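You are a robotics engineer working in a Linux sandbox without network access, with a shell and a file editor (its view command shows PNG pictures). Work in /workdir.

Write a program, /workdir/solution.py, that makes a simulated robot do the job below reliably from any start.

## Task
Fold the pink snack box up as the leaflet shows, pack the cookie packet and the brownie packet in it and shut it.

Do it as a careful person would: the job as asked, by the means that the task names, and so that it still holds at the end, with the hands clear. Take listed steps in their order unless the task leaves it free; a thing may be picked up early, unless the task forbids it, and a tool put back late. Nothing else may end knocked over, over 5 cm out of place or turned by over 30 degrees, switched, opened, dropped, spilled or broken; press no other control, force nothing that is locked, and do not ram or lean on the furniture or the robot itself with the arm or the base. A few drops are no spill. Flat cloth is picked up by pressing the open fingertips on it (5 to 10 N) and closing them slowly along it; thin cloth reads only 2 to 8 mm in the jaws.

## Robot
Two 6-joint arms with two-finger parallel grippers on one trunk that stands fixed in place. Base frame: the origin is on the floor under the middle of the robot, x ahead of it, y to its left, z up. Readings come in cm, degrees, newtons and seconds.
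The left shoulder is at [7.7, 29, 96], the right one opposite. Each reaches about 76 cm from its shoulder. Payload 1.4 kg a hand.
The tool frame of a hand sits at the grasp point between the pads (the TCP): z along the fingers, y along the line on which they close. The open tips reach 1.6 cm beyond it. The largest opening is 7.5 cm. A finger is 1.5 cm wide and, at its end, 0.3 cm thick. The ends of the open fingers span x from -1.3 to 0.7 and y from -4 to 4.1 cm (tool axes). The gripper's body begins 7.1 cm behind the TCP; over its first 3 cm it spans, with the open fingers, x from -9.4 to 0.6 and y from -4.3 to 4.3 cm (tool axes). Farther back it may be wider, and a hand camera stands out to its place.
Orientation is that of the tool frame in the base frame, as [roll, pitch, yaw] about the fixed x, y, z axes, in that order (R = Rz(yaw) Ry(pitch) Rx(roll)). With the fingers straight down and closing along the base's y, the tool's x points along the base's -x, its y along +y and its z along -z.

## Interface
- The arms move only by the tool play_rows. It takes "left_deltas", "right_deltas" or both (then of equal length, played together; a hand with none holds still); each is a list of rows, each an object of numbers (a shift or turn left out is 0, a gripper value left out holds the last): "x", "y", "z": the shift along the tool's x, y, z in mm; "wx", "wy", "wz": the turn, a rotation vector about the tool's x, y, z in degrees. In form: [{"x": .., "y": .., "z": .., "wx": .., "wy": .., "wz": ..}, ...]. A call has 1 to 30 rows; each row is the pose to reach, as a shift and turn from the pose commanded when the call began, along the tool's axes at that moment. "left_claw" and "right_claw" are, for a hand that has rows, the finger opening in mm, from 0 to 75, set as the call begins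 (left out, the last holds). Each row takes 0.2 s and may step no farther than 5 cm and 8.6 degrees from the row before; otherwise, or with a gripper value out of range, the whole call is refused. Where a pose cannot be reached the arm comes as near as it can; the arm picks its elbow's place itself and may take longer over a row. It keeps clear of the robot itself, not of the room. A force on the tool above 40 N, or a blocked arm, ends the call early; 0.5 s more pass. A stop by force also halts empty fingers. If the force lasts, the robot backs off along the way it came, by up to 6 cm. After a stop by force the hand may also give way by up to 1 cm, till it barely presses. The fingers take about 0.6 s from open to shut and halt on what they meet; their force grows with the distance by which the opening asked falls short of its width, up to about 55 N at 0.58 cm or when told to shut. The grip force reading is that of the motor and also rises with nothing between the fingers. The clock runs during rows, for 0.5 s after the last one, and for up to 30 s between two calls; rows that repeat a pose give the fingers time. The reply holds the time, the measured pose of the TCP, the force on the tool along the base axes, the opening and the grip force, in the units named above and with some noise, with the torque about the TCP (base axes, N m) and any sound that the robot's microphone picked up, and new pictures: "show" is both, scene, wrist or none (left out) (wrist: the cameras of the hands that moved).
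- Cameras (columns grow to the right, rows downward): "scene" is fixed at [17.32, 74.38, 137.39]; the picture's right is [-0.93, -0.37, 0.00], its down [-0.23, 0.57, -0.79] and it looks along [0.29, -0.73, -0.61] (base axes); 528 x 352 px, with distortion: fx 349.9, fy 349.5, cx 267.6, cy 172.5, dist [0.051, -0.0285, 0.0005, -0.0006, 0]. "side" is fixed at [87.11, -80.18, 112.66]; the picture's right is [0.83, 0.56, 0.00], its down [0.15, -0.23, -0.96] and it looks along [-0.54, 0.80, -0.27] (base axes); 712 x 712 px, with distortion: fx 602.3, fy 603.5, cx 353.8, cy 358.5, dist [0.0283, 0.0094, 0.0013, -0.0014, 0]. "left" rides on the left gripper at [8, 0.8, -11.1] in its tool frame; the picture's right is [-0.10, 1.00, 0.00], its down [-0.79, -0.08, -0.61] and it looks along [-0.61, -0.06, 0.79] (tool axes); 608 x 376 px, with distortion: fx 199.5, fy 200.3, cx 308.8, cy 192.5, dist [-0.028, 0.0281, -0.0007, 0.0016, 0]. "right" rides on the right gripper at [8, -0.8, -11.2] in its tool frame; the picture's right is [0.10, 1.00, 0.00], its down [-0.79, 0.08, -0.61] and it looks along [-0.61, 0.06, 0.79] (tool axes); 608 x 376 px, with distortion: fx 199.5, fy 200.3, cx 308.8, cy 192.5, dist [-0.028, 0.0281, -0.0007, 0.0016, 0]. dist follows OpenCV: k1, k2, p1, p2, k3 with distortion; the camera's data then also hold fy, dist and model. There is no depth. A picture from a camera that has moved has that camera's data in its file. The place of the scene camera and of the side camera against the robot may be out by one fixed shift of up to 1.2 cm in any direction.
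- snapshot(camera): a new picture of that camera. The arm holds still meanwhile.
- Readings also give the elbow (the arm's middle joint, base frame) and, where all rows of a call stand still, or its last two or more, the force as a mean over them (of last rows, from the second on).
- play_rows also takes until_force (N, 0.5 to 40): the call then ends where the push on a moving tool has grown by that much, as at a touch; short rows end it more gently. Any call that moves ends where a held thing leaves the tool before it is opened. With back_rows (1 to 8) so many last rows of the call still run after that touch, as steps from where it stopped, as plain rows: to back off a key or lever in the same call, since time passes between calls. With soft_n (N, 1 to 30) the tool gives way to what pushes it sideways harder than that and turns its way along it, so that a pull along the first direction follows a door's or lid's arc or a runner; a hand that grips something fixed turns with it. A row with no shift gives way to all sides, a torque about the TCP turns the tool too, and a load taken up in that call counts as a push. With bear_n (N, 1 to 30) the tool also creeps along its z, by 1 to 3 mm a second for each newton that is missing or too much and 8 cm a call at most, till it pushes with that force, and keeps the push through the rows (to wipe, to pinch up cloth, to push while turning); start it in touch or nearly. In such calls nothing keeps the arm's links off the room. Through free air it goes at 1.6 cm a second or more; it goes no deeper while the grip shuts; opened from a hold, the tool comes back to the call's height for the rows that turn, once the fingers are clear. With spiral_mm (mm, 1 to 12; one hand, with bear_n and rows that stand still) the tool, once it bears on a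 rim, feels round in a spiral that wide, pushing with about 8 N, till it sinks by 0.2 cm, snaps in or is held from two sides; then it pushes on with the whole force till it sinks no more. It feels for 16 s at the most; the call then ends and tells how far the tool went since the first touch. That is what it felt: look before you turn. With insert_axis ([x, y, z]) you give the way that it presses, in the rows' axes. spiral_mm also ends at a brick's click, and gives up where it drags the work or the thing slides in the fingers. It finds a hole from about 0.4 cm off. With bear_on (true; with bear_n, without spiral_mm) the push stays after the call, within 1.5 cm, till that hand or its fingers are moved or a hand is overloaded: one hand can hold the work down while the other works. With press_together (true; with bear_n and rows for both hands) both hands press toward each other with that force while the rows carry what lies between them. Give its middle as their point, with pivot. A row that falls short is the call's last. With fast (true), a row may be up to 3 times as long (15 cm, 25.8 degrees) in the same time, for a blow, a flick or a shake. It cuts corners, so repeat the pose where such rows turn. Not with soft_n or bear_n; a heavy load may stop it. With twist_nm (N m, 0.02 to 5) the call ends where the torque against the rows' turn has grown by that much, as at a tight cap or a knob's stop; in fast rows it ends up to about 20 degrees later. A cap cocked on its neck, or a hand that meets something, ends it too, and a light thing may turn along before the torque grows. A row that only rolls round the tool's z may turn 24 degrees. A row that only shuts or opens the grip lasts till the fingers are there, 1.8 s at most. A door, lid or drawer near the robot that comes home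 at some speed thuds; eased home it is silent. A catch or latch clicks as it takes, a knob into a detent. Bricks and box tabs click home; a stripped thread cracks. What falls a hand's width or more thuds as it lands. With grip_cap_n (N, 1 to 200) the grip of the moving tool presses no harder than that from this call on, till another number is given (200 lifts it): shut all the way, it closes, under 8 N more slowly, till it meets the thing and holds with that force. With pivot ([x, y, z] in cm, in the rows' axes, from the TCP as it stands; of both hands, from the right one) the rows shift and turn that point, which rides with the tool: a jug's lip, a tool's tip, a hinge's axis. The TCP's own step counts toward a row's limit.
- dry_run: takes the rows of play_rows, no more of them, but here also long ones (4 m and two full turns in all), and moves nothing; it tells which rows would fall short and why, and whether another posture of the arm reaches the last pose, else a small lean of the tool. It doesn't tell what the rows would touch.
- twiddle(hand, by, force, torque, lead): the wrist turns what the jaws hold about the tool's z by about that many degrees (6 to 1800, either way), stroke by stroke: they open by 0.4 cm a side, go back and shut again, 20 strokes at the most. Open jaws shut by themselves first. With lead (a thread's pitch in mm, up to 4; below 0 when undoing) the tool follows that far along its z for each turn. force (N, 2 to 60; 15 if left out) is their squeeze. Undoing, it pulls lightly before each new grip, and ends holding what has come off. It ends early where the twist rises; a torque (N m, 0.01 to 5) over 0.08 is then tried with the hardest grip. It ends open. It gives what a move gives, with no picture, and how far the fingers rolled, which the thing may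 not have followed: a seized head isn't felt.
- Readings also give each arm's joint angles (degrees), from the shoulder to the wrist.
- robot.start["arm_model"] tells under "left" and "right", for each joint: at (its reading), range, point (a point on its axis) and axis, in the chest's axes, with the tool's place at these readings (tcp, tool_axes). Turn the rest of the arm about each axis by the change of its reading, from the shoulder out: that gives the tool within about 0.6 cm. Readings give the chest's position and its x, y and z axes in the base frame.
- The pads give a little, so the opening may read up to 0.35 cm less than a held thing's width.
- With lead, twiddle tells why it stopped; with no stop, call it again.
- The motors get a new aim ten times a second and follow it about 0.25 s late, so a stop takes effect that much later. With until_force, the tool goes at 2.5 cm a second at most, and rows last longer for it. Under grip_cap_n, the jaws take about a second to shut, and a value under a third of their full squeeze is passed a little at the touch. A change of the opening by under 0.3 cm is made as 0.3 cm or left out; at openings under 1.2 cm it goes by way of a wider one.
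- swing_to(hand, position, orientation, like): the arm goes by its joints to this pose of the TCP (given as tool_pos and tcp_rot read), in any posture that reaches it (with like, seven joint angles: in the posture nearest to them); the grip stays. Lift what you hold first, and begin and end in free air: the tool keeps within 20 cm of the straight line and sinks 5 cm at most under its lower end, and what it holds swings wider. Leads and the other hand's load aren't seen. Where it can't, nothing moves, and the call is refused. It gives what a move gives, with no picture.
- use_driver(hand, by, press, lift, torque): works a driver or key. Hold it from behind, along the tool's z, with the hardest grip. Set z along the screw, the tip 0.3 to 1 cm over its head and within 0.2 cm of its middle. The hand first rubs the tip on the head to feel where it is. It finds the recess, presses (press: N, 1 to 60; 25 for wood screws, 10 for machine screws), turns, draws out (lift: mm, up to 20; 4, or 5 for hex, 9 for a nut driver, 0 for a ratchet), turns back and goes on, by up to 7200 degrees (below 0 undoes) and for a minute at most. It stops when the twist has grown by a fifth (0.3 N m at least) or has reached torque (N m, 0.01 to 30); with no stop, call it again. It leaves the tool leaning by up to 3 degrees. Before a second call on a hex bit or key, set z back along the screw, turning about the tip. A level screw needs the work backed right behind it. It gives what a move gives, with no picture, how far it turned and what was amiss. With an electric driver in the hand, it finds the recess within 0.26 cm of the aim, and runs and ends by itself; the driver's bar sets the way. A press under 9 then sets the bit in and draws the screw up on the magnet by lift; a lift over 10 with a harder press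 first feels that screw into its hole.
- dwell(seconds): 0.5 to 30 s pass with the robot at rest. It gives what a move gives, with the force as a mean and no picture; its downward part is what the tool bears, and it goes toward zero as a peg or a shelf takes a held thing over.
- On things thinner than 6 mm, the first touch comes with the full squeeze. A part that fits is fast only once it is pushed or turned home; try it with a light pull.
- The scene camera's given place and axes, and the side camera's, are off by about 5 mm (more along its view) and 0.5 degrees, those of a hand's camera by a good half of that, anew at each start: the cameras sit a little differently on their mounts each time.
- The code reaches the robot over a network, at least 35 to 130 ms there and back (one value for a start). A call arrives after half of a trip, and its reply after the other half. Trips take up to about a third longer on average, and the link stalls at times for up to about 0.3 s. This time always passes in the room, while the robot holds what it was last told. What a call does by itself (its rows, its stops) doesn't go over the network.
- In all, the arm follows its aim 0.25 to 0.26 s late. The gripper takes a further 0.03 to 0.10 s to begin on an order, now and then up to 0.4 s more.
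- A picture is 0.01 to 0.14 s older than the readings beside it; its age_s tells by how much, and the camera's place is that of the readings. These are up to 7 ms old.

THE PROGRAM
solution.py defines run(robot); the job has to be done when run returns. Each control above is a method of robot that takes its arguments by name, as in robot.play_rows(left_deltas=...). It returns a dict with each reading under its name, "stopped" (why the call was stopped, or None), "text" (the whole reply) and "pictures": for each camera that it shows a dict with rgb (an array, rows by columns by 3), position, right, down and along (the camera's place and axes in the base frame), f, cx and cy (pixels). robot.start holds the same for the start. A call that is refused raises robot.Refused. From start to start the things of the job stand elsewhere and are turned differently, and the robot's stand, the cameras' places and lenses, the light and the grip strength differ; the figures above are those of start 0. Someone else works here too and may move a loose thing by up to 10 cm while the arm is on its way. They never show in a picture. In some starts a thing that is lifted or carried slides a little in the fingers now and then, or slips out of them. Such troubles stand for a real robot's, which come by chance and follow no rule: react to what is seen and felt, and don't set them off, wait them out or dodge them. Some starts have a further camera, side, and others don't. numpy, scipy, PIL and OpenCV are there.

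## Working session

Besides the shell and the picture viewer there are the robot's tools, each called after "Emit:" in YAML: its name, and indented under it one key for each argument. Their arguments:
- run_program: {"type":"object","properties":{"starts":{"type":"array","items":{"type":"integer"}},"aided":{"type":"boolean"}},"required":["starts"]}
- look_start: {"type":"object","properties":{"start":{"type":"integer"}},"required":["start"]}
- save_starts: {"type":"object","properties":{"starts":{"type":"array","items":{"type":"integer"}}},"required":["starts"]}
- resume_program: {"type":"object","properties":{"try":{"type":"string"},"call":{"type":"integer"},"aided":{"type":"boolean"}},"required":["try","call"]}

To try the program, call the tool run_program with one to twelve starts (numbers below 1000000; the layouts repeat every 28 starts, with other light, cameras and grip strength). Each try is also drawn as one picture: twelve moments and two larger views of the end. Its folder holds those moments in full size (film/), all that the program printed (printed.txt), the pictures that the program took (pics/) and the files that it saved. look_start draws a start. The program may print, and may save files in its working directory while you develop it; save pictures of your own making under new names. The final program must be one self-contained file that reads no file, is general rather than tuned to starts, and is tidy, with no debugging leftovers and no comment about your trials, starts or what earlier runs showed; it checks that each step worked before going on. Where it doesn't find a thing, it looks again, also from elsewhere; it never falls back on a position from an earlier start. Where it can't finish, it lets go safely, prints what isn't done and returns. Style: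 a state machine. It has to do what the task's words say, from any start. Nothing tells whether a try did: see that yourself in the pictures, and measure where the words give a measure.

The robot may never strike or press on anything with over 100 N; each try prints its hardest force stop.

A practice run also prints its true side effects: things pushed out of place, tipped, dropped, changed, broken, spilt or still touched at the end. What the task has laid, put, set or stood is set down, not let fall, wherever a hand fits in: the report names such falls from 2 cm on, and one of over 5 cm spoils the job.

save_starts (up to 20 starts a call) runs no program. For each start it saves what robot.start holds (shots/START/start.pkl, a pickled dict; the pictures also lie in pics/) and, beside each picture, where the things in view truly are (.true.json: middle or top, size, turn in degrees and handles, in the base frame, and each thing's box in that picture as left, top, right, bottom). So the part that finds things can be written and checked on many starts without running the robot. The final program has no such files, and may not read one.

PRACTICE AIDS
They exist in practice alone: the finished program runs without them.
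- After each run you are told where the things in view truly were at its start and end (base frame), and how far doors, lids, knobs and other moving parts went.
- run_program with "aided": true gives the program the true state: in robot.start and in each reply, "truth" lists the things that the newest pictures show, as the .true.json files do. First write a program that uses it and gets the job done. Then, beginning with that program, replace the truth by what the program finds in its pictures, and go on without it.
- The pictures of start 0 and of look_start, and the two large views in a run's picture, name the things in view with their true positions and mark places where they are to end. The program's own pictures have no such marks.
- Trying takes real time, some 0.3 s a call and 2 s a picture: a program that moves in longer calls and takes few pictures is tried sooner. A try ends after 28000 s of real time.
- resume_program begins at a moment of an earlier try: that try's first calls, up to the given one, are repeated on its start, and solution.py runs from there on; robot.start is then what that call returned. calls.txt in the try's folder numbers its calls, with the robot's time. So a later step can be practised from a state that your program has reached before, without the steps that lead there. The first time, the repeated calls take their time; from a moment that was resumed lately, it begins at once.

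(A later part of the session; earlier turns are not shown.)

```bash
cd /workdir && cat src/model.py && cat src/dev.py src/devv.py
```

```text
# ---------------------------------------------------------------- the box
# Box frame: x along the long walls, y toward the lid, z up from the table; cm.
CARD = 0.26
HALF_X, HALF_Y, WALL = 8.83, 6.15, 5.33


def _mirror(points):
    return [(-x, y) for x, y in points[::-1]]


def _panels():
    """name: (parent, point on the crease, axis of the fold, outline on the flat blank)."""
    arc = [(math.cos(a), -11.48 + math.sin(a)) for a in np.radians([180, 135, 90, 45, 0])]
    tuck = [(7.33, 23.45), (7.33, 26.2), (6.8, 27.4), (5.6, 27.95)]
    P = {'base': (None, (0, 0), (1, 0), [(-8.83, -6.15), (8.83, -6.15), (8.83, 6.15), (-8.83, 6.15)]),
         'front': ('base', (0, -6.15), (-1, 0),
                   [(-8.5, -11.48)] + arc + [(8.5, -11.48), (8.5, -6.15), (-8.5, -6.15)]),
         'back': ('base', (0, 6.15), (1, 0), [(-8.5, 6.15), (8.5, 6.15), (8.5, 11.48), (-8.5, 11.48)]),
         'lid': ('back', (0, 11.48), (1, 0), [(-7.69, 11.48), (7.69, 11.48), (7.69, 23.45), (-7.69, 23.45)]),
         'tuck': ('lid', (0, 23.45), (1, 0), tuck + _mirror(tuck))}
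    ear = [(8.5, 6.5), (13.8, 6.5), (14.2, 6.9), (14.2, 9.7), (11.7, 11.08), (8.5, 11.3)]
    inner = [(14.81, -5.95), (19.9, -5.68), (19.9, -4.4), (20.17, -4.2), (20.17, -2.3), (19.9, -2.1)]
    wing = [(7.69, 11.7), (8.5, 11.8), (9.2, 12.2), (10.2, 13.27), (11.25, 14.85), (12.12, 16.75),
            (12.12, 21.25), (7.69, 22.8)]
    for s, sign in (('R', 1), ('L', -1)):
        for name, parent, x, outline in (
                ('ear_f', 'front', 8.5, [(a, -b) for a, b in ear[::-1]]),
                ('ear_b', 'back', 8.5, ear),
                ('outer', 'base', 8.83, [(8.83, -6.28), (14.14, -6.28), (14.14, 6.28), (8.83, 6.28)]),
                ('top', 'outer' + s, 14.14, [(14.14, -5.98), (14.81, -5.98), (14.81, 5.98), (14.14, 5.98)]),
                ('inner', 'top' + s, 14.81, inner + [(a, -b) for a, b in inner[::-1]]),
                ('wing', 'lid', 7.69, wing)):
            P[name + s] = (parent, (sign * x, 0), (0, -sign), outline if sign > 0 else _mirror(outline))
    return P


PANELS = _panels()
NAMES = list(PANELS)
HINGES = NAMES[1:]
PARENT = [-1] + [NAMES.index(PANELS[n][0]) for n in HINGES]
PIVOT = np.array([[*PANELS[n][1], CARD / 2] for n in NAMES])
AXIS = np.array([[*PANELS[n][2], 0.0] for n in NAMES])
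OUTLINE = [np.array(PANELS[n][3], float) for n in NAMES]
CARRIES = np.eye(len(NAMES), dtype=bool)
for _k in range(1, len(NAMES)):
    CARRIES[:, _k] |= CARRIES[:, PARENT[_k]]


def panel_frames(B, angles):
    """For each panel, the map from the flat blank to where the panel is."""
    frames = [B]
    for k in range(1, len(NAMES)):
        R = rot(AXIS[k], angles[k - 1])
        frames.append(frames[PARENT[k]] @ pose(R, PIVOT[k] - R @ PIVOT[k]))
    return np.array(frames)


def fold_state(**angles):
    return np.array([float(angles.get(n, angles.get(n[:-1], 0.0))) for n in HINGES])


def inside(outline, P):
    a, b = outline, np.roll(outline, -1, 0)
    x, y = P[:, :1], P[:, 1:2]
    crosses = (a[:, 1] > y) != (b[:, 1] > y)
    at = a[:, 0] + (y - a[:, 1]) * (b[:, 0] - a[:, 0]) / (b[:, 1] - a[:, 1] + 1e-12)
    return (crosses & (x < at)).sum(1) % 2 == 1


def _edge_points(spacing=0.45):
    """Points on the panels' rims: panel, place, outward normal, and the panel joined there (-1: cut edge)."""
    rows = []
    slots = [np.array([(x - 0.22, y - 1.2), (x - 0.22, y + 1.2), (x + 0.22, y + 1.2), (x + 0.22, y - 1.2)])
             for x in (-8.13, 8.13) for y in (-3.25, 3.25)]
    for k, outline in list(enumerate(OUTLINE)) + [(0, s) for s in slots]:
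        for a, b in zip(outline, np.roll(outline, -1, 0)):
            length = np.linalg.norm(b - a)
            if length < 0.9:
                continue
            n = np.array([b[1] - a[1], a[0] - b[0]]) / length
            for s in np.linspace(0.3, length - 0.3, max(2, int(length / spacing))):
                p = a + (b - a) * s / length
                joined = [j for j in range(len(NAMES)) if (PARENT[j] == k or PARENT[k] == j)
                          and inside(OUTLINE[j], (p + 0.05 * n)[None])[0]]
                near = any(inside(OUTLINE[j], (p + 0.3 * n)[None])[0] for j in range(len(NAMES)) if j != k)
                if joined and PARENT[k] == joined[0]:
                    continue
                rows.append([k, *p, CARD / 2, *n, 0, joined[0] if joined else -1, near, not any(outline is o for o in OUTLINE)])
    rows = np.array(rows, float)
    return rows[:, 0].astype(int), rows[:, 1:4], rows[:, 4:7], rows[:, 7].astype(int), rows[:, 9] > 0


RIM_PANEL, RIM_POINT, RIM_NORMAL, RIM_JOINED, RIM_SLOT = _edge_points()


def _face_points():
    """Points on the panels' faces, just inside their rims: panel and place."""
    keep = np.nonzero(~RIM_SLOT)[0][::3]
    return RIM_PANEL[keep], RIM_POINT[keep] - 0.3 * RIM_NORMAL[keep]


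FACE_PANEL, FACE_POINT = _face_points()


def first_hit(frames, eye, targets):
    """Along the rays from the eye through the targets: the first panel met, and at what share of the way."""
    share = np.full(len(targets), np.inf)
    panel = np.full(len(targets), -1)
    for k, F in enumerate(frames):
        e = (eye - F[:3, 3]) @ F[:3, :3]
        d = (targets - eye) @ F[:3, :3]
        for z in (0.0, CARD):
            s = (z - e[2]) / np.where(np.abs(d[:, 2]) < 1e-9, 1e-9, d[:, 2])
            P = e[:2] + d[:, :2] * s[:, None]
            i = np.nonzero((s > 0) & (s < share) & (P > OUTLINE[k].min(0)).all(1) & (P < OUTLINE[k].max(0)).all(1))[0]
            i = i[inside(OUTLINE[k], P[i])]
            share[i], panel[i] = s[i], k
    return panel, share


def _fences():
    """For each panel, the lines (normal, offset) of its convex hull, padded to one length."""
    fences = []
    for outline in OUTLINE:
        a = cv2.convexHull(outline.astype(np.float32))[:, 0].astype(float)
        n = (np.roll(a, -1, 0) - a)[:, ::-1] * (1, -1)
        n *= np.sign(((a - a.mean(0)) * n).sum(1))[:, None] / np.linalg.norm(n, axis=1, keepdims=True)
        fences.append(np.resize(np.c_[n, -(a * n).sum(1)], (12, 3)))
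    return np.array(fences)


FENCES = _fences()


def panel_gaps(frames, balls):
    """The gap between each panel and each ball; the least one if several sets of frames are given."""
    frames = np.reshape(frames, (-1, len(NAMES), 4, 4))
    P = frames[..., :3, :3].swapaxes(-1, -2) @ (balls[:, :3].T - frames[..., :3, 3:])
    beside = (FENCES[..., :2] @ P[..., :2, :] + FENCES[..., 2:]).max(-2)
    return np.hypot(np.maximum(beside, 0), P[..., 2, :] - CARD / 2).min(0) - CARD / 2 - balls[:, 3]


# ---------------------------------------------------------------- the packets
SNACKS = ('cookie', 'brownie')
SNACK_OUTLINE = np.array([(-2.6, -5.0), (2.6, -5.0), (2.6, 5.0), (-2.6, 5.0)])
SNACK_BALLS = np.array([(x, y, 0, 1.2) for x in (-1.5, 1.5) for y in (-3.9, -1.3, 1.3, 3.9)])
SNACK_MIDDLE, BOARD, BOARD_HALF = 1.05, 0.6, np.array([8.5, 7.0])


def carried(T, balls):
    return np.c_[apply(T, balls[:, :3]), balls[:, 3]]


# ---------------------------------------------------------------- the hand
FINGER_BALLS, CAMERA_RADIUS = 48, 1.7


@functools.lru_cache(None)
def hand_balls(opening):
    """Balls (x, y, z, radius in the tool frame) that cover the fingers, the gripper and its camera."""
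    balls = []
    for sign in (-1, 1):
        for z, xs, r in ((1.4, (0.4, -0.4), 0.22), (0.7, (0.45, -0.2, -0.8), 0.25), (0.0, (0.5, -0.4, -1.2), 0.28),
                         (-0.8, (0.55, -0.5, -1.6), 0.38), (-1.8, (0.5, -0.8, -2.0), 0.6),
                         (-3.0, (0.3, -1.2, -2.6), 0.85), (-4.4, (0.1, -1.8, -3.7), 1.15),
                         (-5.8, (0.0, -2.5, -5.0, -7.5), 1.2)):
            balls += [(x, sign * (opening / 2 + r), z, r) for x in xs]
    balls += [(x, y, -7.9, 1.6) for x in (-0.6, -3.1, -5.7, -8.2) for y in (-3.3, -1.1, 1.1, 3.3)]
    balls += [(-4.4, 0, z, 3.4) for z in (-11, -14, -16.7)]
    balls += [(x, 0, -11.5, 0.8) for x in (0.5, 2.5, 4.5, 6.3)] + [(8.2, 0, -11.4, CAMERA_RADIUS)]
    return np.array(balls)


def arm_balls(side, T, opening):
    """The hand's balls and those of the arm's links, in the base frame."""
    hand = hand_balls(round(float(opening), 1))
    S, E, P, W = solve_arm(side, T)[2]
    links = [(*(W + (P - W) * s), 3.8) for s in (0.5, 1.0)]
    links += [(*(P + (E - P) * s), 3.8) for s in np.linspace(0.15, 1, 7)]
    links += [(*(E + (S - E) * s), 4.5) for s in np.linspace(0.15, 1, 6)]
    return np.vstack([carried(T, hand), links])
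import pickle, os, builtins, glob, json
from PIL import Image
np.set_printoptions(precision=2, suppress=True, linewidth=160)
REAL = 'runs' in os.getcwd()
_out = open("out.txt", "w") if REAL else None
def print(*a, **k):
    builtins.print(*a, file=_out, flush=True)
TRUE = {'front wall':'front','back wall':'back','right front ear':'ear_fR','left front ear':'ear_fL','right back ear':'ear_bR','left back ear':'ear_bL','right outer wall':'outerR','left outer wall':'outerL','right wall top':'topR','left wall top':'topL','right inner wall':'innerR','left inner wall':'innerL','lid':'lid','right lid wing':'wingR','left lid wing':'wingL','tuck flap':'tuck'}
def truth_of(rep):
    out = {}
    for t in rep.get('truth') or []:
        n = t['name']
        out['box' if n == 'pink snack box' else TRUE.get(n[15:], n)] = t
    return out
SHORT = lambda k: k.replace('ear_', 'e').replace('outer', 'o').replace('inner', 'i').replace('top', 't').replace('wing', 'w').replace('front', 'F').replace('back', 'B')
_last = {}
def tline(rep, full=False):
    t = truth_of(rep); b = t.get('box'); now = {SHORT(k): round(t[k]['now']) for k in HINGES if k in t}
    for n in SNACKS:
        p = t.get(n + ' packet')
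        if p: now[n[:2]] = f"{p['centre'][0]},{p['centre'][1]},{p['centre'][2]},{p['yaw']:.0f}" + (f",t{p['tilt']}" if p['tilt'] else '')
    if b: now['box'] = f"{b['centre'][0]},{b['centre'][1]},{b['yaw']:.0f}" + (f",t{b['tilt']},z{b['centre'][2]}" if b['tilt'] else '')
    out = ' '.join(f'{k}={v}' for k, v in now.items() if (v != 0 if full else v != _last.get(k, 0)))
    _last.update(now); return out
class Spy:
    def __init__(s, robot): s.robot = robot; s.start = robot.start; s.log = [dict(robot.start, call='start', n=0)]; s.n = 0; s.rig = None
    def __getattr__(s, name):
        if name.startswith('__'): raise AttributeError(name)
        def f(**k):
            r = getattr(s.robot, name)(**k); s.n += 1
            e = dict(r, call=name, n=s.n, wall=time.time())
            if s.rig:
                e['cmd'] = {h: a.command.copy() for h, a in s.rig.arms.items()}; e['x'] = s.rig.world.x.copy(); e['P'] = s.rig.world.P.astype('f4') if name == 'snapshot' else None
                if name == 'snapshot': e['balls'] = s.rig.balls()
            s.log.append(e)
            if r.get('stopped'): print(s.n, 'STOP', r['stopped'])
            for l in r['text'].split('\n'):
                if ('sound' in l or 'heard' in l or 'click' in l or 'thud' in l or 'short' in l) : print(s.n, '  >>', l[:150])
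            return r
        return f
def brief(g, h, tag='', at=None):
    if not REAL: return
    a = g.arms[h]; B = g.world.box(); at = a.goal.at if at is None else at; f = lambda v, n: ','.join(f'{x:.{n}f}' for x in v)
    print(g.robot.n, tag, h[0], f(apply(inv(B) @ a.pose(), at), 1), 'F', f(B[:3, :3].T @ a.force(), 0), 'w', round(a.opening, 2), tline(g.reply))
def use_truth(g, spread=2.0):
    for k, t in truth_of(g.reply).items():
        if k in HINGES: g.world.expect(spread if abs(t['now']) > 0.5 else 0.3, **{k: t['now']})
def report(g, fit, views, tag=''):
    if not REAL: return
    W = g.world; t = truth_of(g.robot.log[-1]); b = t.get('box')
    for v in views: Image.fromarray(overlay(W, v, 1)).save(f'o{g.robot.n:03d}_{v.name}.jpg', quality=90)
    err = ' '.join(f"{SHORT(k)}={W.angle(k):.0f}" + (f"/{t[k]['now']:.0f}" if k in t else '') for k in HINGES if W.doubt(k) > 0.4 and (abs(W.angle(k) - t[k]['now']) > 2.5 if k in t else abs(W.angle(k)) > 3))
    x = W.x[W.PLACE]
    print(g.robot.n, 'look', tag, '+'.join(v.name[0] for v in views), f"{fit['share']:.2f} n{fit['seen'].sum():.0f}", (f"d {x[0]-b['centre'][0]:.1f},{x[1]-b['centre'][1]:.1f},{(x[2]-b['yaw']+180)%360-180:.1f}" if b else f'{x}'), err, f'tip {W.x[40]:.0f}/{b["tilt"] if b else 0}' if W.x[40] > 1 else '')
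def explain(j, side, cost, poses, other):
    import sys
    poses = [(*p, other)[:4] for p in poses]; tr = [j.rig.trouble(side, *p) for p in poses]; n = int(np.argmax(tr)); T, w, F, other = poses[n]; who = sys._getframe(1)
    while who.f_code.co_name in ('choose', 'plan_push', 'pusher', '<lambda>', 'make_room', 'plan'): who = who.f_back
    if any(a.supposed is not None for a in j.rig.arms.values()) or max(tr) < (1.0 if REAL else float(os.environ.get('TR', 1.2))) or (who.f_code.co_name in ('plan_ear', 'place_blank') and cost > 3.9): return
    gaps = j.rig.gaps(side, T, w, F, other); i = np.maximum(ROOM - gaps, 0).argmax(); S_ = T; T = as_step(T).T; b = arm_balls(side, T, w); pg = panel_gaps(F, b)[:, i]
    what = NAMES[pg.argmin()] if pg.min() < gaps[i] + 0.01 else 'table' if b[i, 2] - b[i, 3] - j.world.x[36] < gaps[i] + 0.01 else 'shelf' if b[i, 0] < 25 else 'other'
    print(' plan', who.f_code.co_name, side[0], f'cost {cost:.1f} worst {n}/{len(poses)} {tr[n]:.1f} strain {j.rig.arms[side].strain(S_):.1f} ball {i} gap {gaps[i]:.1f} {what}', solve_arm(side, T)[0].round().astype(int))
def spotted(j, name, view, T, share):
    if not REAL: return
    p = truth_of(j.rig.robot.log[-1]).get(name + ' packet'); im = view.rgb.copy()
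    cv2.polylines(im, [view.project(j.world.camera(view), apply(T, np.c_[SNACK_OUTLINE, [0] * 4])).round().astype(np.int32)], True, (0, 255, 0))
    Image.fromarray(im).save(f's{j.rig.robot.n:03d}_{name}.jpg', quality=90)
    print(j.rig.robot.n, 'spot', name, view.name[0], f'{share:.2f}', *((T[:3, 3] - p['centre']).round(1), round((math.degrees(math.atan2(T[1, 0], T[0, 0])) - p['yaw'] + 90) % 180 - 90)) if p else [T[:3, 3]])
def upgrade(j):
    j.__dict__.setdefault('locked', [])
    for a in j.rig.arms.values(): a.supposed = None
def mapped(j):
    tb = j.rig.table; print('edge', tb.edge)
    if not REAL: return
    im = np.zeros(tb.bare.shape + (3,), np.uint8); im[tb.bare] = (0, 120, 200); im[tb.to_board < 0] = (0, 200, 0); im[tb.to_tall < 0] = (220, 0, 0); im[int(tb.edge - 10), ::2] = 255
    im = cv2.resize(im[::-1, ::-1], None, fx=2, fy=2, interpolation=0); t = {k: v for e in j.rig.robot.log for k, v in truth_of(e).items()}
    polys = [apply(j.world.box(), np.c_[o, [0] * len(o)]) for o in OUTLINE] + [apply(T, np.c_[SNACK_OUTLINE, [0] * 4]) for T in j.snacks.values()]
    if 'snack board' in t: polys.append(apply(pose(rot(UP, t['snack board']['yaw']), t['snack board']['centre']), [(-8.5, -7, 0), (8.5, -7, 0), (8.5, 7, 0), (-8.5, 7, 0)]))
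    for P in polys: cv2.polylines(im, [np.round(np.c_[(69.5 - P[:, 1]) * 2, (99.5 - P[:, 0]) * 2]).astype(np.int32)], True, (255, 200, 220))
    Image.fromarray(im).save(f'map{start_no()}.png')
def start_no():
    return int(re.findall(r'start(\d+)', os.getcwd())[-1]) if REAL else int(os.environ.get('ST', 21))
import re
VAR = lambda: start_no() // 28
def key_of(rep): return f"{start_no()}_{rep['time']:.1f}_{rep['left_tool_pos'][0]:.1f}_{rep['right_tool_pos'][1]:.1f}"
def run(robot):
    s = Spy(robot); state = 'begin'
    if robot.start['time'] <= 1: job = Job(s)
    else:
        found = []
        for f in glob.glob(f'/workdir/runs/*start{start_no()}*/ck_*.key'):
            k = json.load(open(f)); found.append((abs(k['time'] - robot.start['time']) + sum(np.abs(np.subtract(k[n], robot.start[n])).sum() for n in ('left_tool_pos', 'right_tool_pos')), f))
        d, f = min(found); print('resume', f, round(d, 2))
        state, s.n, job = pickle.load(open(f[:-4] + '.pkl', 'rb')); job = thaw(job); upgrade(job); job.rig.robot = s; job.rig.take(robot.start)
        state = RESUME_AS or state
    s.rig = g = job.rig
    try:
        count, visits = 0, collections.Counter()
        while state and state != STOP_AT and count < 60:
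            visits[state] += 1
            if visits[state] > (7 if 'snack' in state else 4): print('LIMIT', state); break
            try: state = getattr(job, state)()
            except (Setback, robot.Refused) as why: print('SETBACK', state, why); state = 'take_stock' if hasattr(job, 'take_stock') else None
            count += 1
            if 'time' not in s.log[-1]: g.take(s.dwell(seconds=0.5))
            last = s.log[-1]; print(f"== {s.n} t{last['time']:.0f} c{time.process_time():.0f} ->", state, tline(last, True) if REAL else '')
            if REAL:
                g.robot = None; reply, g.reply = g.reply, None
                pickle.dump((state, s.n, freeze(job)), open(f'ck_{s.n:03d}_{state}.pkl', 'wb')); g.robot, g.reply = s, reply
                json.dump({'time': last['time'], **{n: list(map(float, last[n])) for n in ('left_tool_pos', 'right_tool_pos')}}, open(f'ck_{s.n:03d}_{state}.key', 'w'))
    except Exception:
        import traceback; print(traceback.format_exc())
    finally:
        if REAL: pickle.dump(s.log, open('log.pkl', 'wb'))
def freeze(o, memo=None):
    memo = {} if memo is None else memo
    if type(o).__name__ in ('Job', 'Rig', 'Arm', 'World', 'Step', 'Table'):
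        if id(o) not in memo:
            memo[id(o)] = d = {'__class': type(o).__name__}; d.update({k: freeze(v, memo) if k not in ('views', 'sights') else [] for k, v in o.__dict__.items()})
        return memo[id(o)]
    return {k: freeze(v, memo) for k, v in o.items()} if isinstance(o, dict) else o
def thaw(d, memo=None):
    memo = {} if memo is None else memo
    if isinstance(d, dict) and '__class' in d:
        if id(d) not in memo:
            memo[id(d)] = o = object.__new__(globals()[d['__class']]); o.__dict__.update({k: thaw(v, memo) for k, v in d.items() if k != '__class'})
        return memo[id(d)]
    return {k: thaw(v, memo) for k, v in d.items()} if isinstance(d, dict) else d
STOP_AT = RESUME_AS = None
def overlay(W, view, scale=2, x=None):
    T = W.camera(view, x); fr = W.frames(x); im = cv2.resize(view.rgb, None, fx=scale, fy=scale, interpolation=cv2.INTER_CUBIC)
    rim = W.rim(view, T, fr, (W.x if x is None else x)[W.FOLD])
    if len(rim.point):
        d, found = W.seek(view, rim, np.full(len(rim.point), 3.0))
        for a, g_, b_, f, dd in zip(rim.pixel, rim.gap, rim.band, found, d):
            cv2.circle(im, tuple(int(v) for v in (a+0.5)*scale), 2 if scale > 1 else 1, ((0,255,0) if g_ else (0,0,255) if b_ else (0,255,255)) if f and abs(dd) < 1.6 else ((255,0,0) if g_ or b_ else (255,160,0)), -1)
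    return im
```

```bash
cd /workdir && sed -n 1,520p src/job.py
```

```text
# ---------------------------------------------------------------- choosing poses
ORIGIN = np.zeros(3)
OUTLINE_POINTS = RIM_POINT[(RIM_JOINED < 0) & ~RIM_SLOT][::3]
CREASE = 0.85    # N cm that a centimetre of crease resists with


def heading(azimuth, dip):
    return np.array([cos(dip) * cos(azimuth), cos(dip) * sin(azimuth), -sin(dip)])


def azimuth(v):
    return math.degrees(math.atan2(v[1], v[0]))


def hands(azimuths, dips, roll=30):
    """Tool axes with the fingers pointing each of these ways, at every roll."""
    return [aim(heading(a, d), heading(a, d - 90)) @ rot(UP, r) for a in azimuths for d in dips for r in range(0, 360, roll)]


def placed(point, R, at=TIP, force=ORIGIN):
    """The step with these axes that has this point of the tool at that point."""
    return Step(pose(R, point - R @ at), force, at)


def lowest(R):
    """The part of the shut fingertips that meets a level surface first."""
    x, y = np.clip(-R[2, :2] / 0.15, -1, 1)
    return np.array([0.75 * x - 0.05, 0.3 * y, 1.6])


def against(frames, push, angle, R):
    """The step at which a finger, its tip behind the push's point, just touches the panels' outside."""
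    *point, force = (value(angle) if callable(value) else value for value in (*push.point, push.force))
    ks = [NAMES.index(n) for n in push.panels]
    F, balls = frames[ks[0]], hand_balls(push.opening)[:FINGER_BALLS]
    finger = -math.copysign(1, R[:, 1] @ F[:3, 2])
    step = placed(apply(F, (*point, 0)), R, TIP + (0, finger * push.opening / 2, 0), F[:3, 2] * force)
    balls = balls[balls[:, 1] * finger > 0] if push.opening else balls
    P = apply(inv(F) @ step.T, balls[:, :3])
    beside = np.maximum((P[:, :2] @ FENCES[ks, :, :2].transpose(0, 2, 1) + FENCES[ks, None, :, 2]).max(-1).min(0), 0)
    over = beside < balls[:, 3]
    return step.moved(-F[:3, 2] * (P[over, 2] + np.sqrt(balls[over, 3] ** 2 - beside[over] ** 2)).max())


def between(keys, values, at):
    """The tool axes at this place between the keys."""
    k = np.interp(at, keys, np.arange(len(keys)))
    i = min(int(k), len(keys) - 2)
    return blend(pose(values[i]), pose(values[i + 1]), k - i)[:3, :3]


def cheapest(costs, links):
    """The cheapest way to pick one of each layer, and what it costs."""
    total, before = costs[0], []
    for cost, link in zip(costs[1:], links):
        ways = total[:, None] + link
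        total = cost + ways.min(0)
        before.append(ways.argmin(0))
    chain = [int(total.argmin())]
    for best in before[::-1]:
        chain.insert(0, int(best[chain[0]]))
    return chain, total.min()


def span(a, b, size):
    return np.linspace(a, b, max(2, math.ceil(abs(b - a) / size) + 1))


def ramp(angles, values):
    return lambda angle: np.interp(angle, angles, values)


# What is pushed, where, the box's state at each angle, and how hard. With an opening, the panel lies between the
# fingers. Sway lists other angles that the back wall may take meanwhile.
Push = collections.namedtuple('Push', 'panels point state force opening sway', defaults=[0.0, ()])
# A flap that is rolled over: where along its crease, the hand's tilt along it, the camera's side and the first lean.
Roll = collections.namedtuple('Roll', 'flap place tilt camera lean')


# ---------------------------------------------------------------- the job
class Job:
    def __init__(self, robot):
        self.rig = Rig(robot)
        self.world = self.rig.world
        self.grips, self.snacks, self.views, self.sights, self.locked = {}, {}, [], [], []

    def step(self, point, R, at=TIP, force=ORIGIN):
        """A step given in the box's frame."""
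        B = self.world.box()
        return placed(apply(B, point), B[:3, :3] @ R, np.asarray(at, float), B[:3, :3] @ force)

    def imagine(self, place=None, tip=None, **angles):
        """The estimate as it would be with the box placed, tipped or folded otherwise."""
        x = self.world.x.copy()
        if place is not None:
            x[World.PLACE] = place
        if tip is not None:
            x[World.TIP] = tip
        for name, angle in angles.items():
            x[self.world.index(name)] = angle
        return x

    @contextlib.contextmanager
    def supposing(self, x):
        """Plan as if the box, with the hands that grip it, were in this state."""
        real = self.world.x, {arm: arm.supposed for arm in self.rig.arms.values()}
        for side, name in self.grips.items():
            self.rig.arms[side].supposed = self.world.frames(x)[NAMES.index(name)] @ self.grip_pose(side)
        self.world.x = x
        try:
            yield
        finally:
            self.world.x = real[0]
            for arm, T in real[1].items():
                arm.supposed = T

    def frames(self, **changes):
        return self.world.frames(self.imagine(**changes))

    def level(self):
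        """The axes of the box as it would stand flat on the table."""
        return rot(UP, self.world.x[World.PLACE][2])

    def choose(self, side, options, other=None):
        """Of options (cost, poses, result) the result with the least cost and trouble, and that sum."""
        other = self.rig.arms[OTHER[side]].balls() if other is None else other
        strain = self.rig.arms[side].strain
        bounded = [(cost + max(strain(T) for T, *_ in poses), cost, poses, result) for cost, poses, result in options]
        best, least = None, np.inf
        for bound, cost, poses, result in sorted(bounded, key=lambda option: option[0]):
            if bound >= least:
                break
            worst = 0.0
            for T, opening, frames, *near in poses:
                worst = max(worst, self.rig.trouble(side, T, opening, frames, *near or [other]))
                if cost + worst >= least:
                    break
            else:
                best, least = result, cost + worst
                chosen = poses  #D
        explain(self, side, least, chosen, other)  #D
        return best, least

    def plan_push(self, side, push, keys, first=None):
        """Tool axes for a push at these angles, so that the arm has room all the way and turns little; and the trouble."""
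        arm, other, level = self.rig.arms[side], self.rig.arms[OTHER[side]].balls(), self.level()
        lids, on_lid = [self.frames(back=a) for a in push.sway], CARRIES[NAMES.index('lid')][:, None, None]
        trouble = lambda step, frames: self.rig.trouble(side, step.T, push.opening, [frames] + [np.where(on_lid, F, frames) for F in lids], other)
        layers, costs, joints = [], [], []
        for angle in keys:
            frames, options = self.world.frames(push.state(angle)), []
            normal = frames[NAMES.index(push.panels[0])][:3, 2]
            for R in [first] if first is not None and not layers else PUSH_AXES:
                _, across, facing = normal @ level @ R
                if facing > -0.5 and (abs(across) > 0.65 or not push.opening) or R is first:
                    step = against(frames, push, angle, level @ R)
                    cost = (max(-facing - (0.2 if push.opening else 0.1), facing - 0.75 - 0.25 * abs(normal[2]), 0) / 0.4) ** 2
                    cost += step.force @ step.force * (1 - facing ** 2) / 40
                    options.append((arm.strain(step.T), cost, step, R, np.sign(across) * push.opening))
            options.sort(key=lambda option: option[0])
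            options = options[:max(20, sum(option[0] < 1.5 for option in options))]
            entering = not layers and not push.opening
            costs.append(np.array([cost + max(trouble(step, frames), entering and trouble(step.back(ENTRY), frames))
                                   for _, cost, step, _, _ in options]))
            joints.append([(*solve_arm(side, step.T)[0] * (1, 1, 1, 1, 1, 0.7), 100 * finger) for _, _, step, _, finger in options])
            layers.append([option[3] for option in options])
        links, tried = [(cdist(a, b) / 70) ** 2 for a, b in zip(joints, joints[1:])], {}
        for _ in range(150):
            chain, total = cheapest(costs, links)
            axes = [layer[i] for layer, i in zip(layers, chain)]
            new = [link for link in zip(itertools.count(), chain, chain[1:]) if link not in tried]
            for k, i, j in new:
                worst = max(trouble(self.push_step(push, a, between(keys, axes, a)), self.world.frames(push.state(a)))
                            for a in np.linspace(keys[k], keys[k + 1], 5)[1:-1])
                tried[k, i, j] = extra = max(2 * worst - costs[k][i] - costs[k + 1][j], 0)
                links[k][i, j] += extra
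                if extra > 1:
                    links[k] += 0.1 * extra * np.outer(*(np.exp(-(cdist(q, [q[n]])[:, 0] / 40) ** 2) for q, n in zip(joints[k:], (i, j))))
            if not new:
                break
        explain(self, side, total, [(self.push_step(push, a, between(keys, axes, a)).T, push.opening, self.world.frames(push.state(a))) for a in span(keys[0], keys[-1], 7)], other)  #D
        poses = [(self.push_step(push, a, between(keys, axes, a)), self.world.frames(push.state(a))) for a in span(keys[0], keys[-1], 7)]
        return axes, max(itertools.starmap(trouble, poses + [(poses[0][0].back(ENTRY), poses[0][1])] * (not push.opening)))

    def push_step(self, push, angle, axes, loaded=False):
        step = against(self.world.frames(push.state(angle)), push, angle, self.level() @ axes)
        return step if loaded else step.pushing(ORIGIN)

    def pusher(self, side, push, keys, first=None):
        """A function that gives the steps of this push from one angle to another; only a rising one bears its force."""
        axes = self.make_room(side, lambda: self.plan_push(side, push, keys, first))
        return lambda a, b: [self.push_step(push, c, between(keys, axes, c), b > a) for c in span(a, b, 7)]

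    def wait(self, seconds):
        for part in np.diff(span(0, seconds, 30)):
            self.rig.take(self.rig.robot.dwell(seconds=max(float(part), 0.5)))

    def look(self, *cameras, otherwise=(), least=0.4):
        """Bring the estimate up to date; gives the share of the box's edges that show where they should."""
        fit, self.views = self.rig.look(*cameras, otherwise=otherwise)
        report(self.rig, fit, self.views)  #D
        need(fit['share'] >= least or fit['seen'].sum() < 25, 'the box is not as it should be')
        return fit['share']

    def unmoved(self, side):
        """Look whether the box still lies where it was."""
        before = self.world.box()
        self.world.loosen(0.3, 1)
        self.look(side, least=0.5)
        return np.abs(apply(before, OUTLINE_POINTS) - apply(self.world.box(), OUTLINE_POINTS)).max() < 2.5

    def vantage(self, side, X):
        """Bring this hand's camera to where it sees these points well."""
        rig, frames = self.rig, self.world.frames()
        arm, other = rig.arms[side], rig.arms[OTHER[side]].balls()
        middle, lens, options = X.mean(0), self.world.lens[side][:3, 3], []
        now = solve_arm(side, arm.goal.T)[0]
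        for R in hands(range(0, 360, 45), (80, 62, 45), 45):
            eye = middle - R @ (-0.25, 0, 0.97) * 23
            T = pose(R, eye - R @ lens)
            if arm.strain(T) < 0.5:
                seen = (first_hit(frames, eye, X)[1] > 0.96) & ~hidden(other, eye, X)
                turn = np.linalg.norm((solve_arm(side, T)[0] - now) * SWEEP)
                options.append((3 * (1 - seen.mean()) + (turn / 60) ** 2 + R[2, 2] + 1, [(T, arm.opening, frames)], T))
        if options:
            rig.travel(side, self.choose(side, options)[0])

    def survey(self, side, names, otherwise=(), least=0.4):
        """Look at these panels from where they show well."""
        mine = np.isin(RIM_PANEL, [NAMES.index(n) for n in names])
        F = self.world.frames()[RIM_PANEL[mine]]
        self.vantage(side, np.einsum('nij,nj->ni', F[:, :3, :3], RIM_POINT[mine])[::3] + F[::3, :3, 3])
        return self.look(side, otherwise=otherwise, least=least)

    # ------------------------------------------------------------ holding
    def press(self, side, step, force, above=2.5):
        """Hold the card down with the shut fingertips."""
        self.rig.travel(side, step.moved(above * UP), 0)
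        self.rig.settle(side, 0.25)
        self.rig.move({side: [step.moved(0.2 * UP).pushing(-1.5 * UP), step.pushing(-force * UP)]}, speed=3.5)
        brief(self.rig, side, 'press')  #D

    def unpress(self, side):
        free = self.rig.arms[side].goal.pushing(ORIGIN)
        self.rig.move({side: [free, free.moved(2.5 * UP)]}, speed=6)

    def shut_on(self, side, name):
        self.rig.move({}, claws={side: 0}, rest=2, grip_cap_n=200)
        brief(self.rig, side, 'shut')  #D
        self.grips[side] = name
        need(self.rig.arms[side].opening > 0.1, 'the fingers have missed the card')

    def grip_pose(self, side):
        return inv(self.world.frames()[NAMES.index(self.grips[side])]) @ self.rig.arms[side].pose()

    def carry(self, states, speed=5.0, turn=25.0, riders=()):
        """Take the panels that the hands grip through these states of the box."""
        frames, grips = [self.world.frames(x) for x in states], {side: self.grip_pose(side) for side in self.grips}
        paths = {side: [Step(F[NAMES.index(self.grips[side])] @ G, at=ORIGIN) for F in frames] for side, G in grips.items()}
        for side in riders:
            goal = self.rig.arms[side].goal
            paths[side] = [Step(F[0] @ inv(self.world.box()) @ goal.T, goal.force, goal.at) for F in frames]
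        self.rig.move(paths, speed, turn)
        self.world.suppose(states[-1])
        for side in grips: brief(self.rig, side, 'carried')  #D
        need(all(self.rig.arms[side].opening > 0.1 for side in grips), 'the card has slipped out of the fingers')

    def let_go(self, *sides, opening=2.5, back=5.5):
        self.rig.insist({}, claws=dict.fromkeys(sides, opening), grip_cap_n=200)
        self.rig.insist({side: self.rig.arms[side].goal.back(back) for side in sides}, speed=6)
        for side in sides:
            self.grips.pop(side, None)

    # ------------------------------------------------------------ getting to know the table
    def begin(self):
        self.sights = [self.rig.view(camera, self.rig.reply if camera in self.rig.reply.get('pictures', ()) else None) for camera in CAMERAS]
        return 'find_blank'

    def find_blank(self):
        """Seek the flat blank all over the table, with the fixed camera and, failing that, with all three."""
        world, views = self.world, self.sights[:1]
        for attempt in range(3):
            T, share = world.locate(views, 'box', pose(None, (48, 8, world.x[World.TABLE])), 52, 0.6, range(0, 360, 4))
            if share > 0.5:
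                break
            self.park(*list(BASE)[:attempt + 1])
            views = [self.rig.view(camera) for camera in CAMERAS]
        need(share > 0.5, 'the blank is not to be seen')
        place = *T[:2, 3], azimuth(T[:, 0])
        for i, value, spread in zip(itertools.count(World.PLACE.start), place, (3, 3, 4)):
            world.forget(i, value, spread)
        fit = world.fit(views[:1], 12)
        if fit['share'] > 0.6:
            world.accept(fit, views[:1])
        report(self.rig, fit, views[:1])  #D
        return 'calibrate'

    def calibrate(self):
        """Look at the blank with each hand turned three ways; this shows the errors of its joints and its camera."""
        rig = self.rig
        for side in ('right', 'left'):
            self.park(OTHER[side])
            for twist, height, opening in ((0, 12, 7.5), (55, 9, 0), (-55, 9, 7.5)):
                middle, frames, options = self.world.box()[:3, 3], self.world.frames(), []
                way = azimuth(middle - BASE[side])
                for dip, short in itertools.product((82, 72, 62, 52, 45), (0, 4, 8, 12)):
                    R = aim(heading(way, dip), heading(way, dip + 90)) @ rot(UP, twist)
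                    T = pose(R, middle + height * UP - R[:, 0] * (3, 3, 0) - short * heading(way, 0))
                    options.append((((82 - dip) / 50) ** 2 + (short / 8) ** 2, [(T, opening, frames)], T))
                rig.travel(side, self.choose(side, options)[0], opening)
                if self.look(side, least=0) < 0.6:
                    self.sights[0] = rig.view('scene')
                    return 'find_blank'
                self.sights += self.views
        return 'map_table'

    def map_table(self):
        """Find the packets, and the room that there is to work in."""
        world = self.world
        plane = pose(None, (48, -5, world.x[World.TABLE] + BOARD + SNACK_MIDDLE))
        self.sights.append(self.rig.view('scene'))
        for name in SNACKS:
            self.snacks[name], share = world.locate(self.sights, name, plane, 42, 0.45, range(0, 180, 12))
            spotted(self, name, self.sights[3], self.snacks[name], share)  #D
            if share < 0.3:
                self.find_snack(name)
        self.mind_snacks()
        a, b = (T[:3, 3] for T in self.snacks.values())
        self.rig.table, self.sights = Table(world, self.sights, pose(rot(UP, azimuth(b - a)), (a + b) / 2)), []
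        mapped(self)  #D
        return 'lift_ear'

    # ------------------------------------------------------------ the first grip
    def park(self, *sides):
        for side in sides:
            if np.linalg.norm(self.rig.arms[side].goal.T[:3, 3] - PARK[side][:3, 3]) > 1:
                self.rig.travel(side, PARK[side])

    def ear_step(self, ear, axes, angle, inside=0.0, below=0.0, force=ORIGIN):
        """The step with the outer finger's face at the end of this ear; the force is along and across the ear."""
        s = SIGN[ear[-1]]
        along, across = np.array([s * cos(angle), 0, sin(angle)]), np.array([-s * sin(angle), 0, cos(angle)])
        point = (s * 8.5, -8.3, 0) + 5.7 * along - (s * inside, 0, below)
        at = (lowest(axes)[0], np.sign(axes[0, 1] * s) * EAR_OPENING / 2, 1.6)
        return self.step(point, axes, at, -force[0] * along + force[1] * across)

    def plan_ear(self):
        """The ear, the hand and its axes, and the other hand's press, with which the first fold is easiest."""
        plans, flat = [], self.world.frames()
        for ear, side in itertools.product(('ear_fL', 'ear_fR'), BASE):
            s, options = SIGN[ear[-1]], []
            for tilt, camera in itertools.product((0, -10, 10, -20, 20, -30, 30), (-1, 1)):
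                axes = rot((0, s, 0), 7) @ aim((0, sin(tilt), -cos(tilt)), (0, camera, 0))
                steps = [self.ear_step(ear, axes, a, below=b) for a, b in ((0, -0.2), (100, 1.5), (100, -2))]
                options.append(((tilt / 30) ** 2, [(p.T, EAR_OPENING, flat) for p in steps], (axes, steps)))
            (axes, steps), cost = self.choose(side, options, FAR_AWAY)
            plans.append((cost + 0.6 * (ear != 'ear_fL') + 0.3 * (side == 'right'), ear, side, axes, steps))
        best, least = None, np.inf
        for cost, ear, side, axes, steps in sorted(plans, key=lambda plan: plan[0]):
            if cost >= least:
                break
            holder, options = OTHER[side], []
            for u, v in itertools.product((2, 5.5), (0, 4.5, 8)):
                point = apply(self.world.box(), (-SIGN[ear[-1]] * u, v - 8.3, CARD))
                way = azimuth(point - BASE[holder])
                for R in hands((way - 40, way, way + 40), (78, 68, 58, 48), 45):
                    step = placed(point, R, lowest(R))
                    options.append((((1 + R[2, 2]) / 0.3) ** 2 + 0.04 * v + 0.02 * u, [(step.pushing(-12 * UP), 0, flat)], (step, v)))
            (step, v), more = self.choose(holder, options, np.vstack([arm_balls(side, p.T, EAR_OPENING) for p in steps]))
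            if cost + more < least:
                best, least = (ear, side, axes, step, 10 + 0.6 * v), cost + more
        print('plan_ear', best[:2], round(least, 2), best[2][:, 2], 'holder', apply(inv(self.world.box()) @ best[3].T, TIP), best[3].T[:3, 2])  #D
        return best

    def lift_ear(self):
        """One hand holds the blank down. The other lifts an ear by friction on its end and bends it up as a handle."""
        rig = self.rig
        ear, side, axes, hold, force = self.plan_ear()
        at = functools.partial(self.ear_step, ear, axes)
        self.park(OTHER[side])
        rig.travel(side, at(0, -0.5, -7), EAR_OPENING)
        if not self.unmoved(side):
            return 'lift_ear'
        self.press(OTHER[side], hold, force)
        rig.move({side: at(0, -0.5, -2.5)}, speed=6)
        self.world.loosen(0.2, 0.7)
        self.look(side)
        rig.move({side: at(0, -0.5, -0.9)}, speed=3)
        rig.settle(side)
        low = rig.touch(side, at(0, -0.5))
        brief(rig, side, f'touch {low:.2f}')  #D
        rig.move({side: [at(0, 0, low, (2.0, -1.5)), at(0, 0, low, (3.5, -0.5))]}, speed=2, rest=2)
        brief(rig, side, 'push')  #D
        rig.move({side: [at(a, 0, low, (3.5 - a / 40, min(0.9, a / 14))) for a in range(3, 52, 4)]}, speed=2, rest=3)
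        brief(rig, side, 'lift')  #D
        rig.move({side: [at(40, -0.6, low), at(25, -1.0, low), at(22, -0.9, low + 1.4)]}, speed=4)
        brief(rig, side, 'off')  #D
        rig.move({side: at(22, 0, low + 1.4, (2.5, 0))}, speed=2, rest=2)
        rig.move({side: [at(a, 0, low + 1.4, (max(3.3 - a / 25, 0), 0.9)) for a in range(26, 103, 4)]}, speed=3, rest=10)
        brief(rig, side, 'stand')  #D
        rig.move({side: [at(a, 0, low + 1.4) for a in (85, 70, 55)] + [at(45, -0.8, 0), at(45, -0.8, -5)]}, speed=7)
        self.unpress(OTHER[side])
        self.world.expect(8.0, **{ear: 55})
        self.world.loosen(0.3, 1.5)
        self.look(side, otherwise=[self.imagine(**{ear: 5})])
        return 'place_blank' if self.world.angle(ear) > 35 else 'lift_ear'

    # ------------------------------------------------------------ moving the blank
    def crowding(self, places, x, margin):
        """For each of these places of a box so folded, how far it would lack the margin to other things, or support."""
        table, F = self.rig.table, (inv(self.world.box(x)) @ self.world.frames(x))[RIM_PANEL[::4]]
        P = np.einsum('nij,nj->ni', F[:, :3, :3], RIM_POINT[::4]) + F[:, :3, 3]
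        turn, middle = np.exp(1j * np.radians(places[:, 2:])), (places[:, :2] @ (1, 1j))[:, None]
        low, P = P[:, 2] < 3.5, P @ (1, 1j, 0) * turn + middle
        P = np.stack([P.real, P.imag], -1)
        flat = x[self.world.index('front')] < 30
        borne = np.r_[OUTLINE[0] @ (1, 1j), np.array([-8.5 - 7.5j, -11.8j, 8.5 - 7.5j]) * flat] * turn + middle
        return np.maximum.reduce([margin - table.at(table.to_board, P[:, low]).min(1), 1 - table.at(table.to_tall, P).min(1),
                                  2 * (table.edge + 0.5 - borne.real.min(1)), 0 * places[:, 0]])

    def places(self, yaw, slope, x, margin):
        """The box's place and others, how crowded each is and how ill it suits the hands: best at yaw + slope * y."""
        now = x[World.PLACE]
        goals = np.vstack([now, grid(np.arange(32, 55), np.arange(-2, 36), np.arange(-124, -70, 4))])
        goals[:, 2] += 360 * np.round((now[2] - goals[:, 2]) / 360)
        ahead, left, turn = goals.T
        reach = cdist(goals[:, :2], [base[:2] for base in BASE.values()]).max(1)
        faults = ((ahead - 41) / 5, np.maximum(38 - ahead, 0) / 1.5, np.maximum(reach - 50, 0) / 5, (left - 4) / 20,
                  ((turn - yaw - slope * left + 180) % 360 - 180) / 6)
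        return goals, self.crowding(goals, x, margin), np.square(faults).sum(0) + np.abs((goals - now) / (30, 30, 60)).sum(1)

    def way_to(self, yaw, slope, x=None, margin=1.2, worth=1.0):
        """The way to a free place that both hands reach well, if going there is worth while."""
        x = self.world.x if x is None else x
        goals, crowding, cost = self.places(yaw, slope, x, margin)
        cost += 6 * crowding
        cost[0] -= worth
        print('way', goals[0].round(), '->', goals[cost.argmin()].round(), cost[0].round(1), cost.min().round(1))  #D
        return self.way(goals[cost.argmin()], x)

    def way(self, goal, x):
        """Places that lead a box so folded from where it is to this goal, round what is in the way."""
        now, shifts = x[World.PLACE], grid(*[np.arange(-12, 13, 1.5)] * 2, [0])
        stages = span(0, 1, 1 / max(np.abs((goal - now) / (2, 2, 4)).max(), 1))
        layers = [now + s * (goal - now) + (shifts if 0 < s < 1 else np.zeros((1, 3))) for s in stages]
        chain, _ = cheapest([3 * self.crowding(places, x, 1.5) ** 2 for places in layers],
                            [(cdist(a[:, :2], b[:, :2]) / 3) ** 2 for a, b in zip(layers, layers[1:])])
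        way = [places[i] for places, i in zip(layers, chain)][1:]
        if self.crowding(np.array(way), x, 1.2).max() > 0.5: print('crowded', self.crowding(np.array(way), x, 1.2).round(1))  #D
        return way

    def is_at(self, place):
        return np.abs(place - self.world.x[World.PLACE]).max() < 0.5

    def pinches(self, name, depths, places, leans):
        """Ways to take a panel by its faces, as tool poses in the panel's frame."""
        k = NAMES.index(name)
        out = cross(AXIS[k], UP) * -1
        for r, v, lean, camera in itertools.product(depths, places, leans, (-1, 1)):
            z = -cos(lean) * out - sin(lean) * np.abs(AXIS[k])
            yield pose(aim(z, camera * cross(UP, z)), PIVOT[k] + r * out + v * np.abs(AXIS[k])), r, v, lean

    def take(self, side, name, G, depth=3.0):
        """Bring the open fingers so deep round this panel and shut them."""
        rig = self.rig
        step = lambda: Step(self.world.frames()[NAMES.index(name)] @ G, at=ORIGIN)
        rig.travel(side, step().back(depth + 3), PINCH_OPENING)
        self.look(side)
        rig.move({side: step().back(depth + 0.5)}, speed=5)
        rig.settle(side, 0.2)
        rig.move({side: step()}, speed=4)
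        brief(rig, side, 'round')  #D
        self.shut_on(side, name)
        self.world.loosen(0.4, 2)
        self.world.expect(5.0, **{name: self.world.angle(name)})
        self.look(side)

    def flat_place(self):
        """Where the box would lie with its front crease set down."""
        crease = apply(self.world.box(), (0, -HALF_Y, 0)) + HALF_Y * self.level()[:, 1]
        return np.array([*crease[:2], self.world.x[World.PLACE][2]])

    def tipped(self, place, tip, front, back=2.0):
        """The base tipped up about the front crease, or about the front wall's free edge where that is lower."""
        raised = max(tip - front, 0)
        shift = (HALF_Y * (cos(tip) - 1) + WALL * (cos(raised) - 1)) * np.array([-sin(place[2]), cos(place[2]), 0])
        return self.imagine(place + shift, (tip, 0, HALF_Y * sin(tip) + WALL * sin(raised)), front=front, back=back)

    def place_blank(self):
        """Drag the blank by its ear to the working place; take the ear so that it can also raise the front wall."""
        way = self.way_to(*FLAT_YAW)
        drag = [self.imagine(place) for place in way]
        ends = [(drag[:n], 1.5 + 6 * (1 - n / len(drag))) for n in sorted({math.ceil(len(drag) * s / 6) for s in range(1, 7)})]
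        plans = []
        for ear, side in itertools.product(('ear_fL', 'ear_fR'), BASE):
            if self.world.angle(ear) < 35:
                continue
            k, options, now = NAMES.index(ear), [], self.world.frames()
            tasks = [(states, cost, False) for states, cost in ends]
            if (ear, side) == ('ear_fL', 'left'):
                tasks.append((drag + [self.tipped(way[-1], LIFT_TIP, self.world.angle('front') - SAG)], 0, True))
            for (states, cost, raising), upright in itertools.product(tasks, (85, 65)):
                for x in states:
                    x[self.world.index(ear)] = upright
                last = states[-1] if raising else self.imagine(states[-1][World.PLACE], **{ear: EAR_REST})
                frames = [self.world.frames(x) for x in [last] + states[::-1][:3] + states[:-3:2]]
                for G, r, _, _ in self.pinches(ear, (4.3,), (-8.9,), range(-40, 31, 7)):
                    poses = [(F[k] @ G, 0.3, F) for F in frames] + [(now[k] @ G, PINCH_OPENING, now)]
                    poses += [(Step(F[k] @ G).back(5.5), 0, F) for F in (now, frames[0])[:2 - raising]]
                    options.append((cost + (85 - upright) / 100, poses, (ear, side, G, upright, raising, min(len(states), len(way)))))
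            plans.append(self.choose(side, options, FAR_AWAY))
        (ear, side, G, upright, raising, count), cost = min(plans, key=lambda plan: plan[1])
        print('place', ear, side, G[:3, 2], upright, raising, count, len(way), round(cost, 2))  #D
        self.park(OTHER[side])
        self.take(side, ear, G)
        self.carry([self.imagine(**{ear: a}) for a in span(self.world.angle(ear), upright, 10)])
        self.carry([self.imagine(place) for place in way[:count]], speed=7)
        self.world.loosen(0.5, 2)
```

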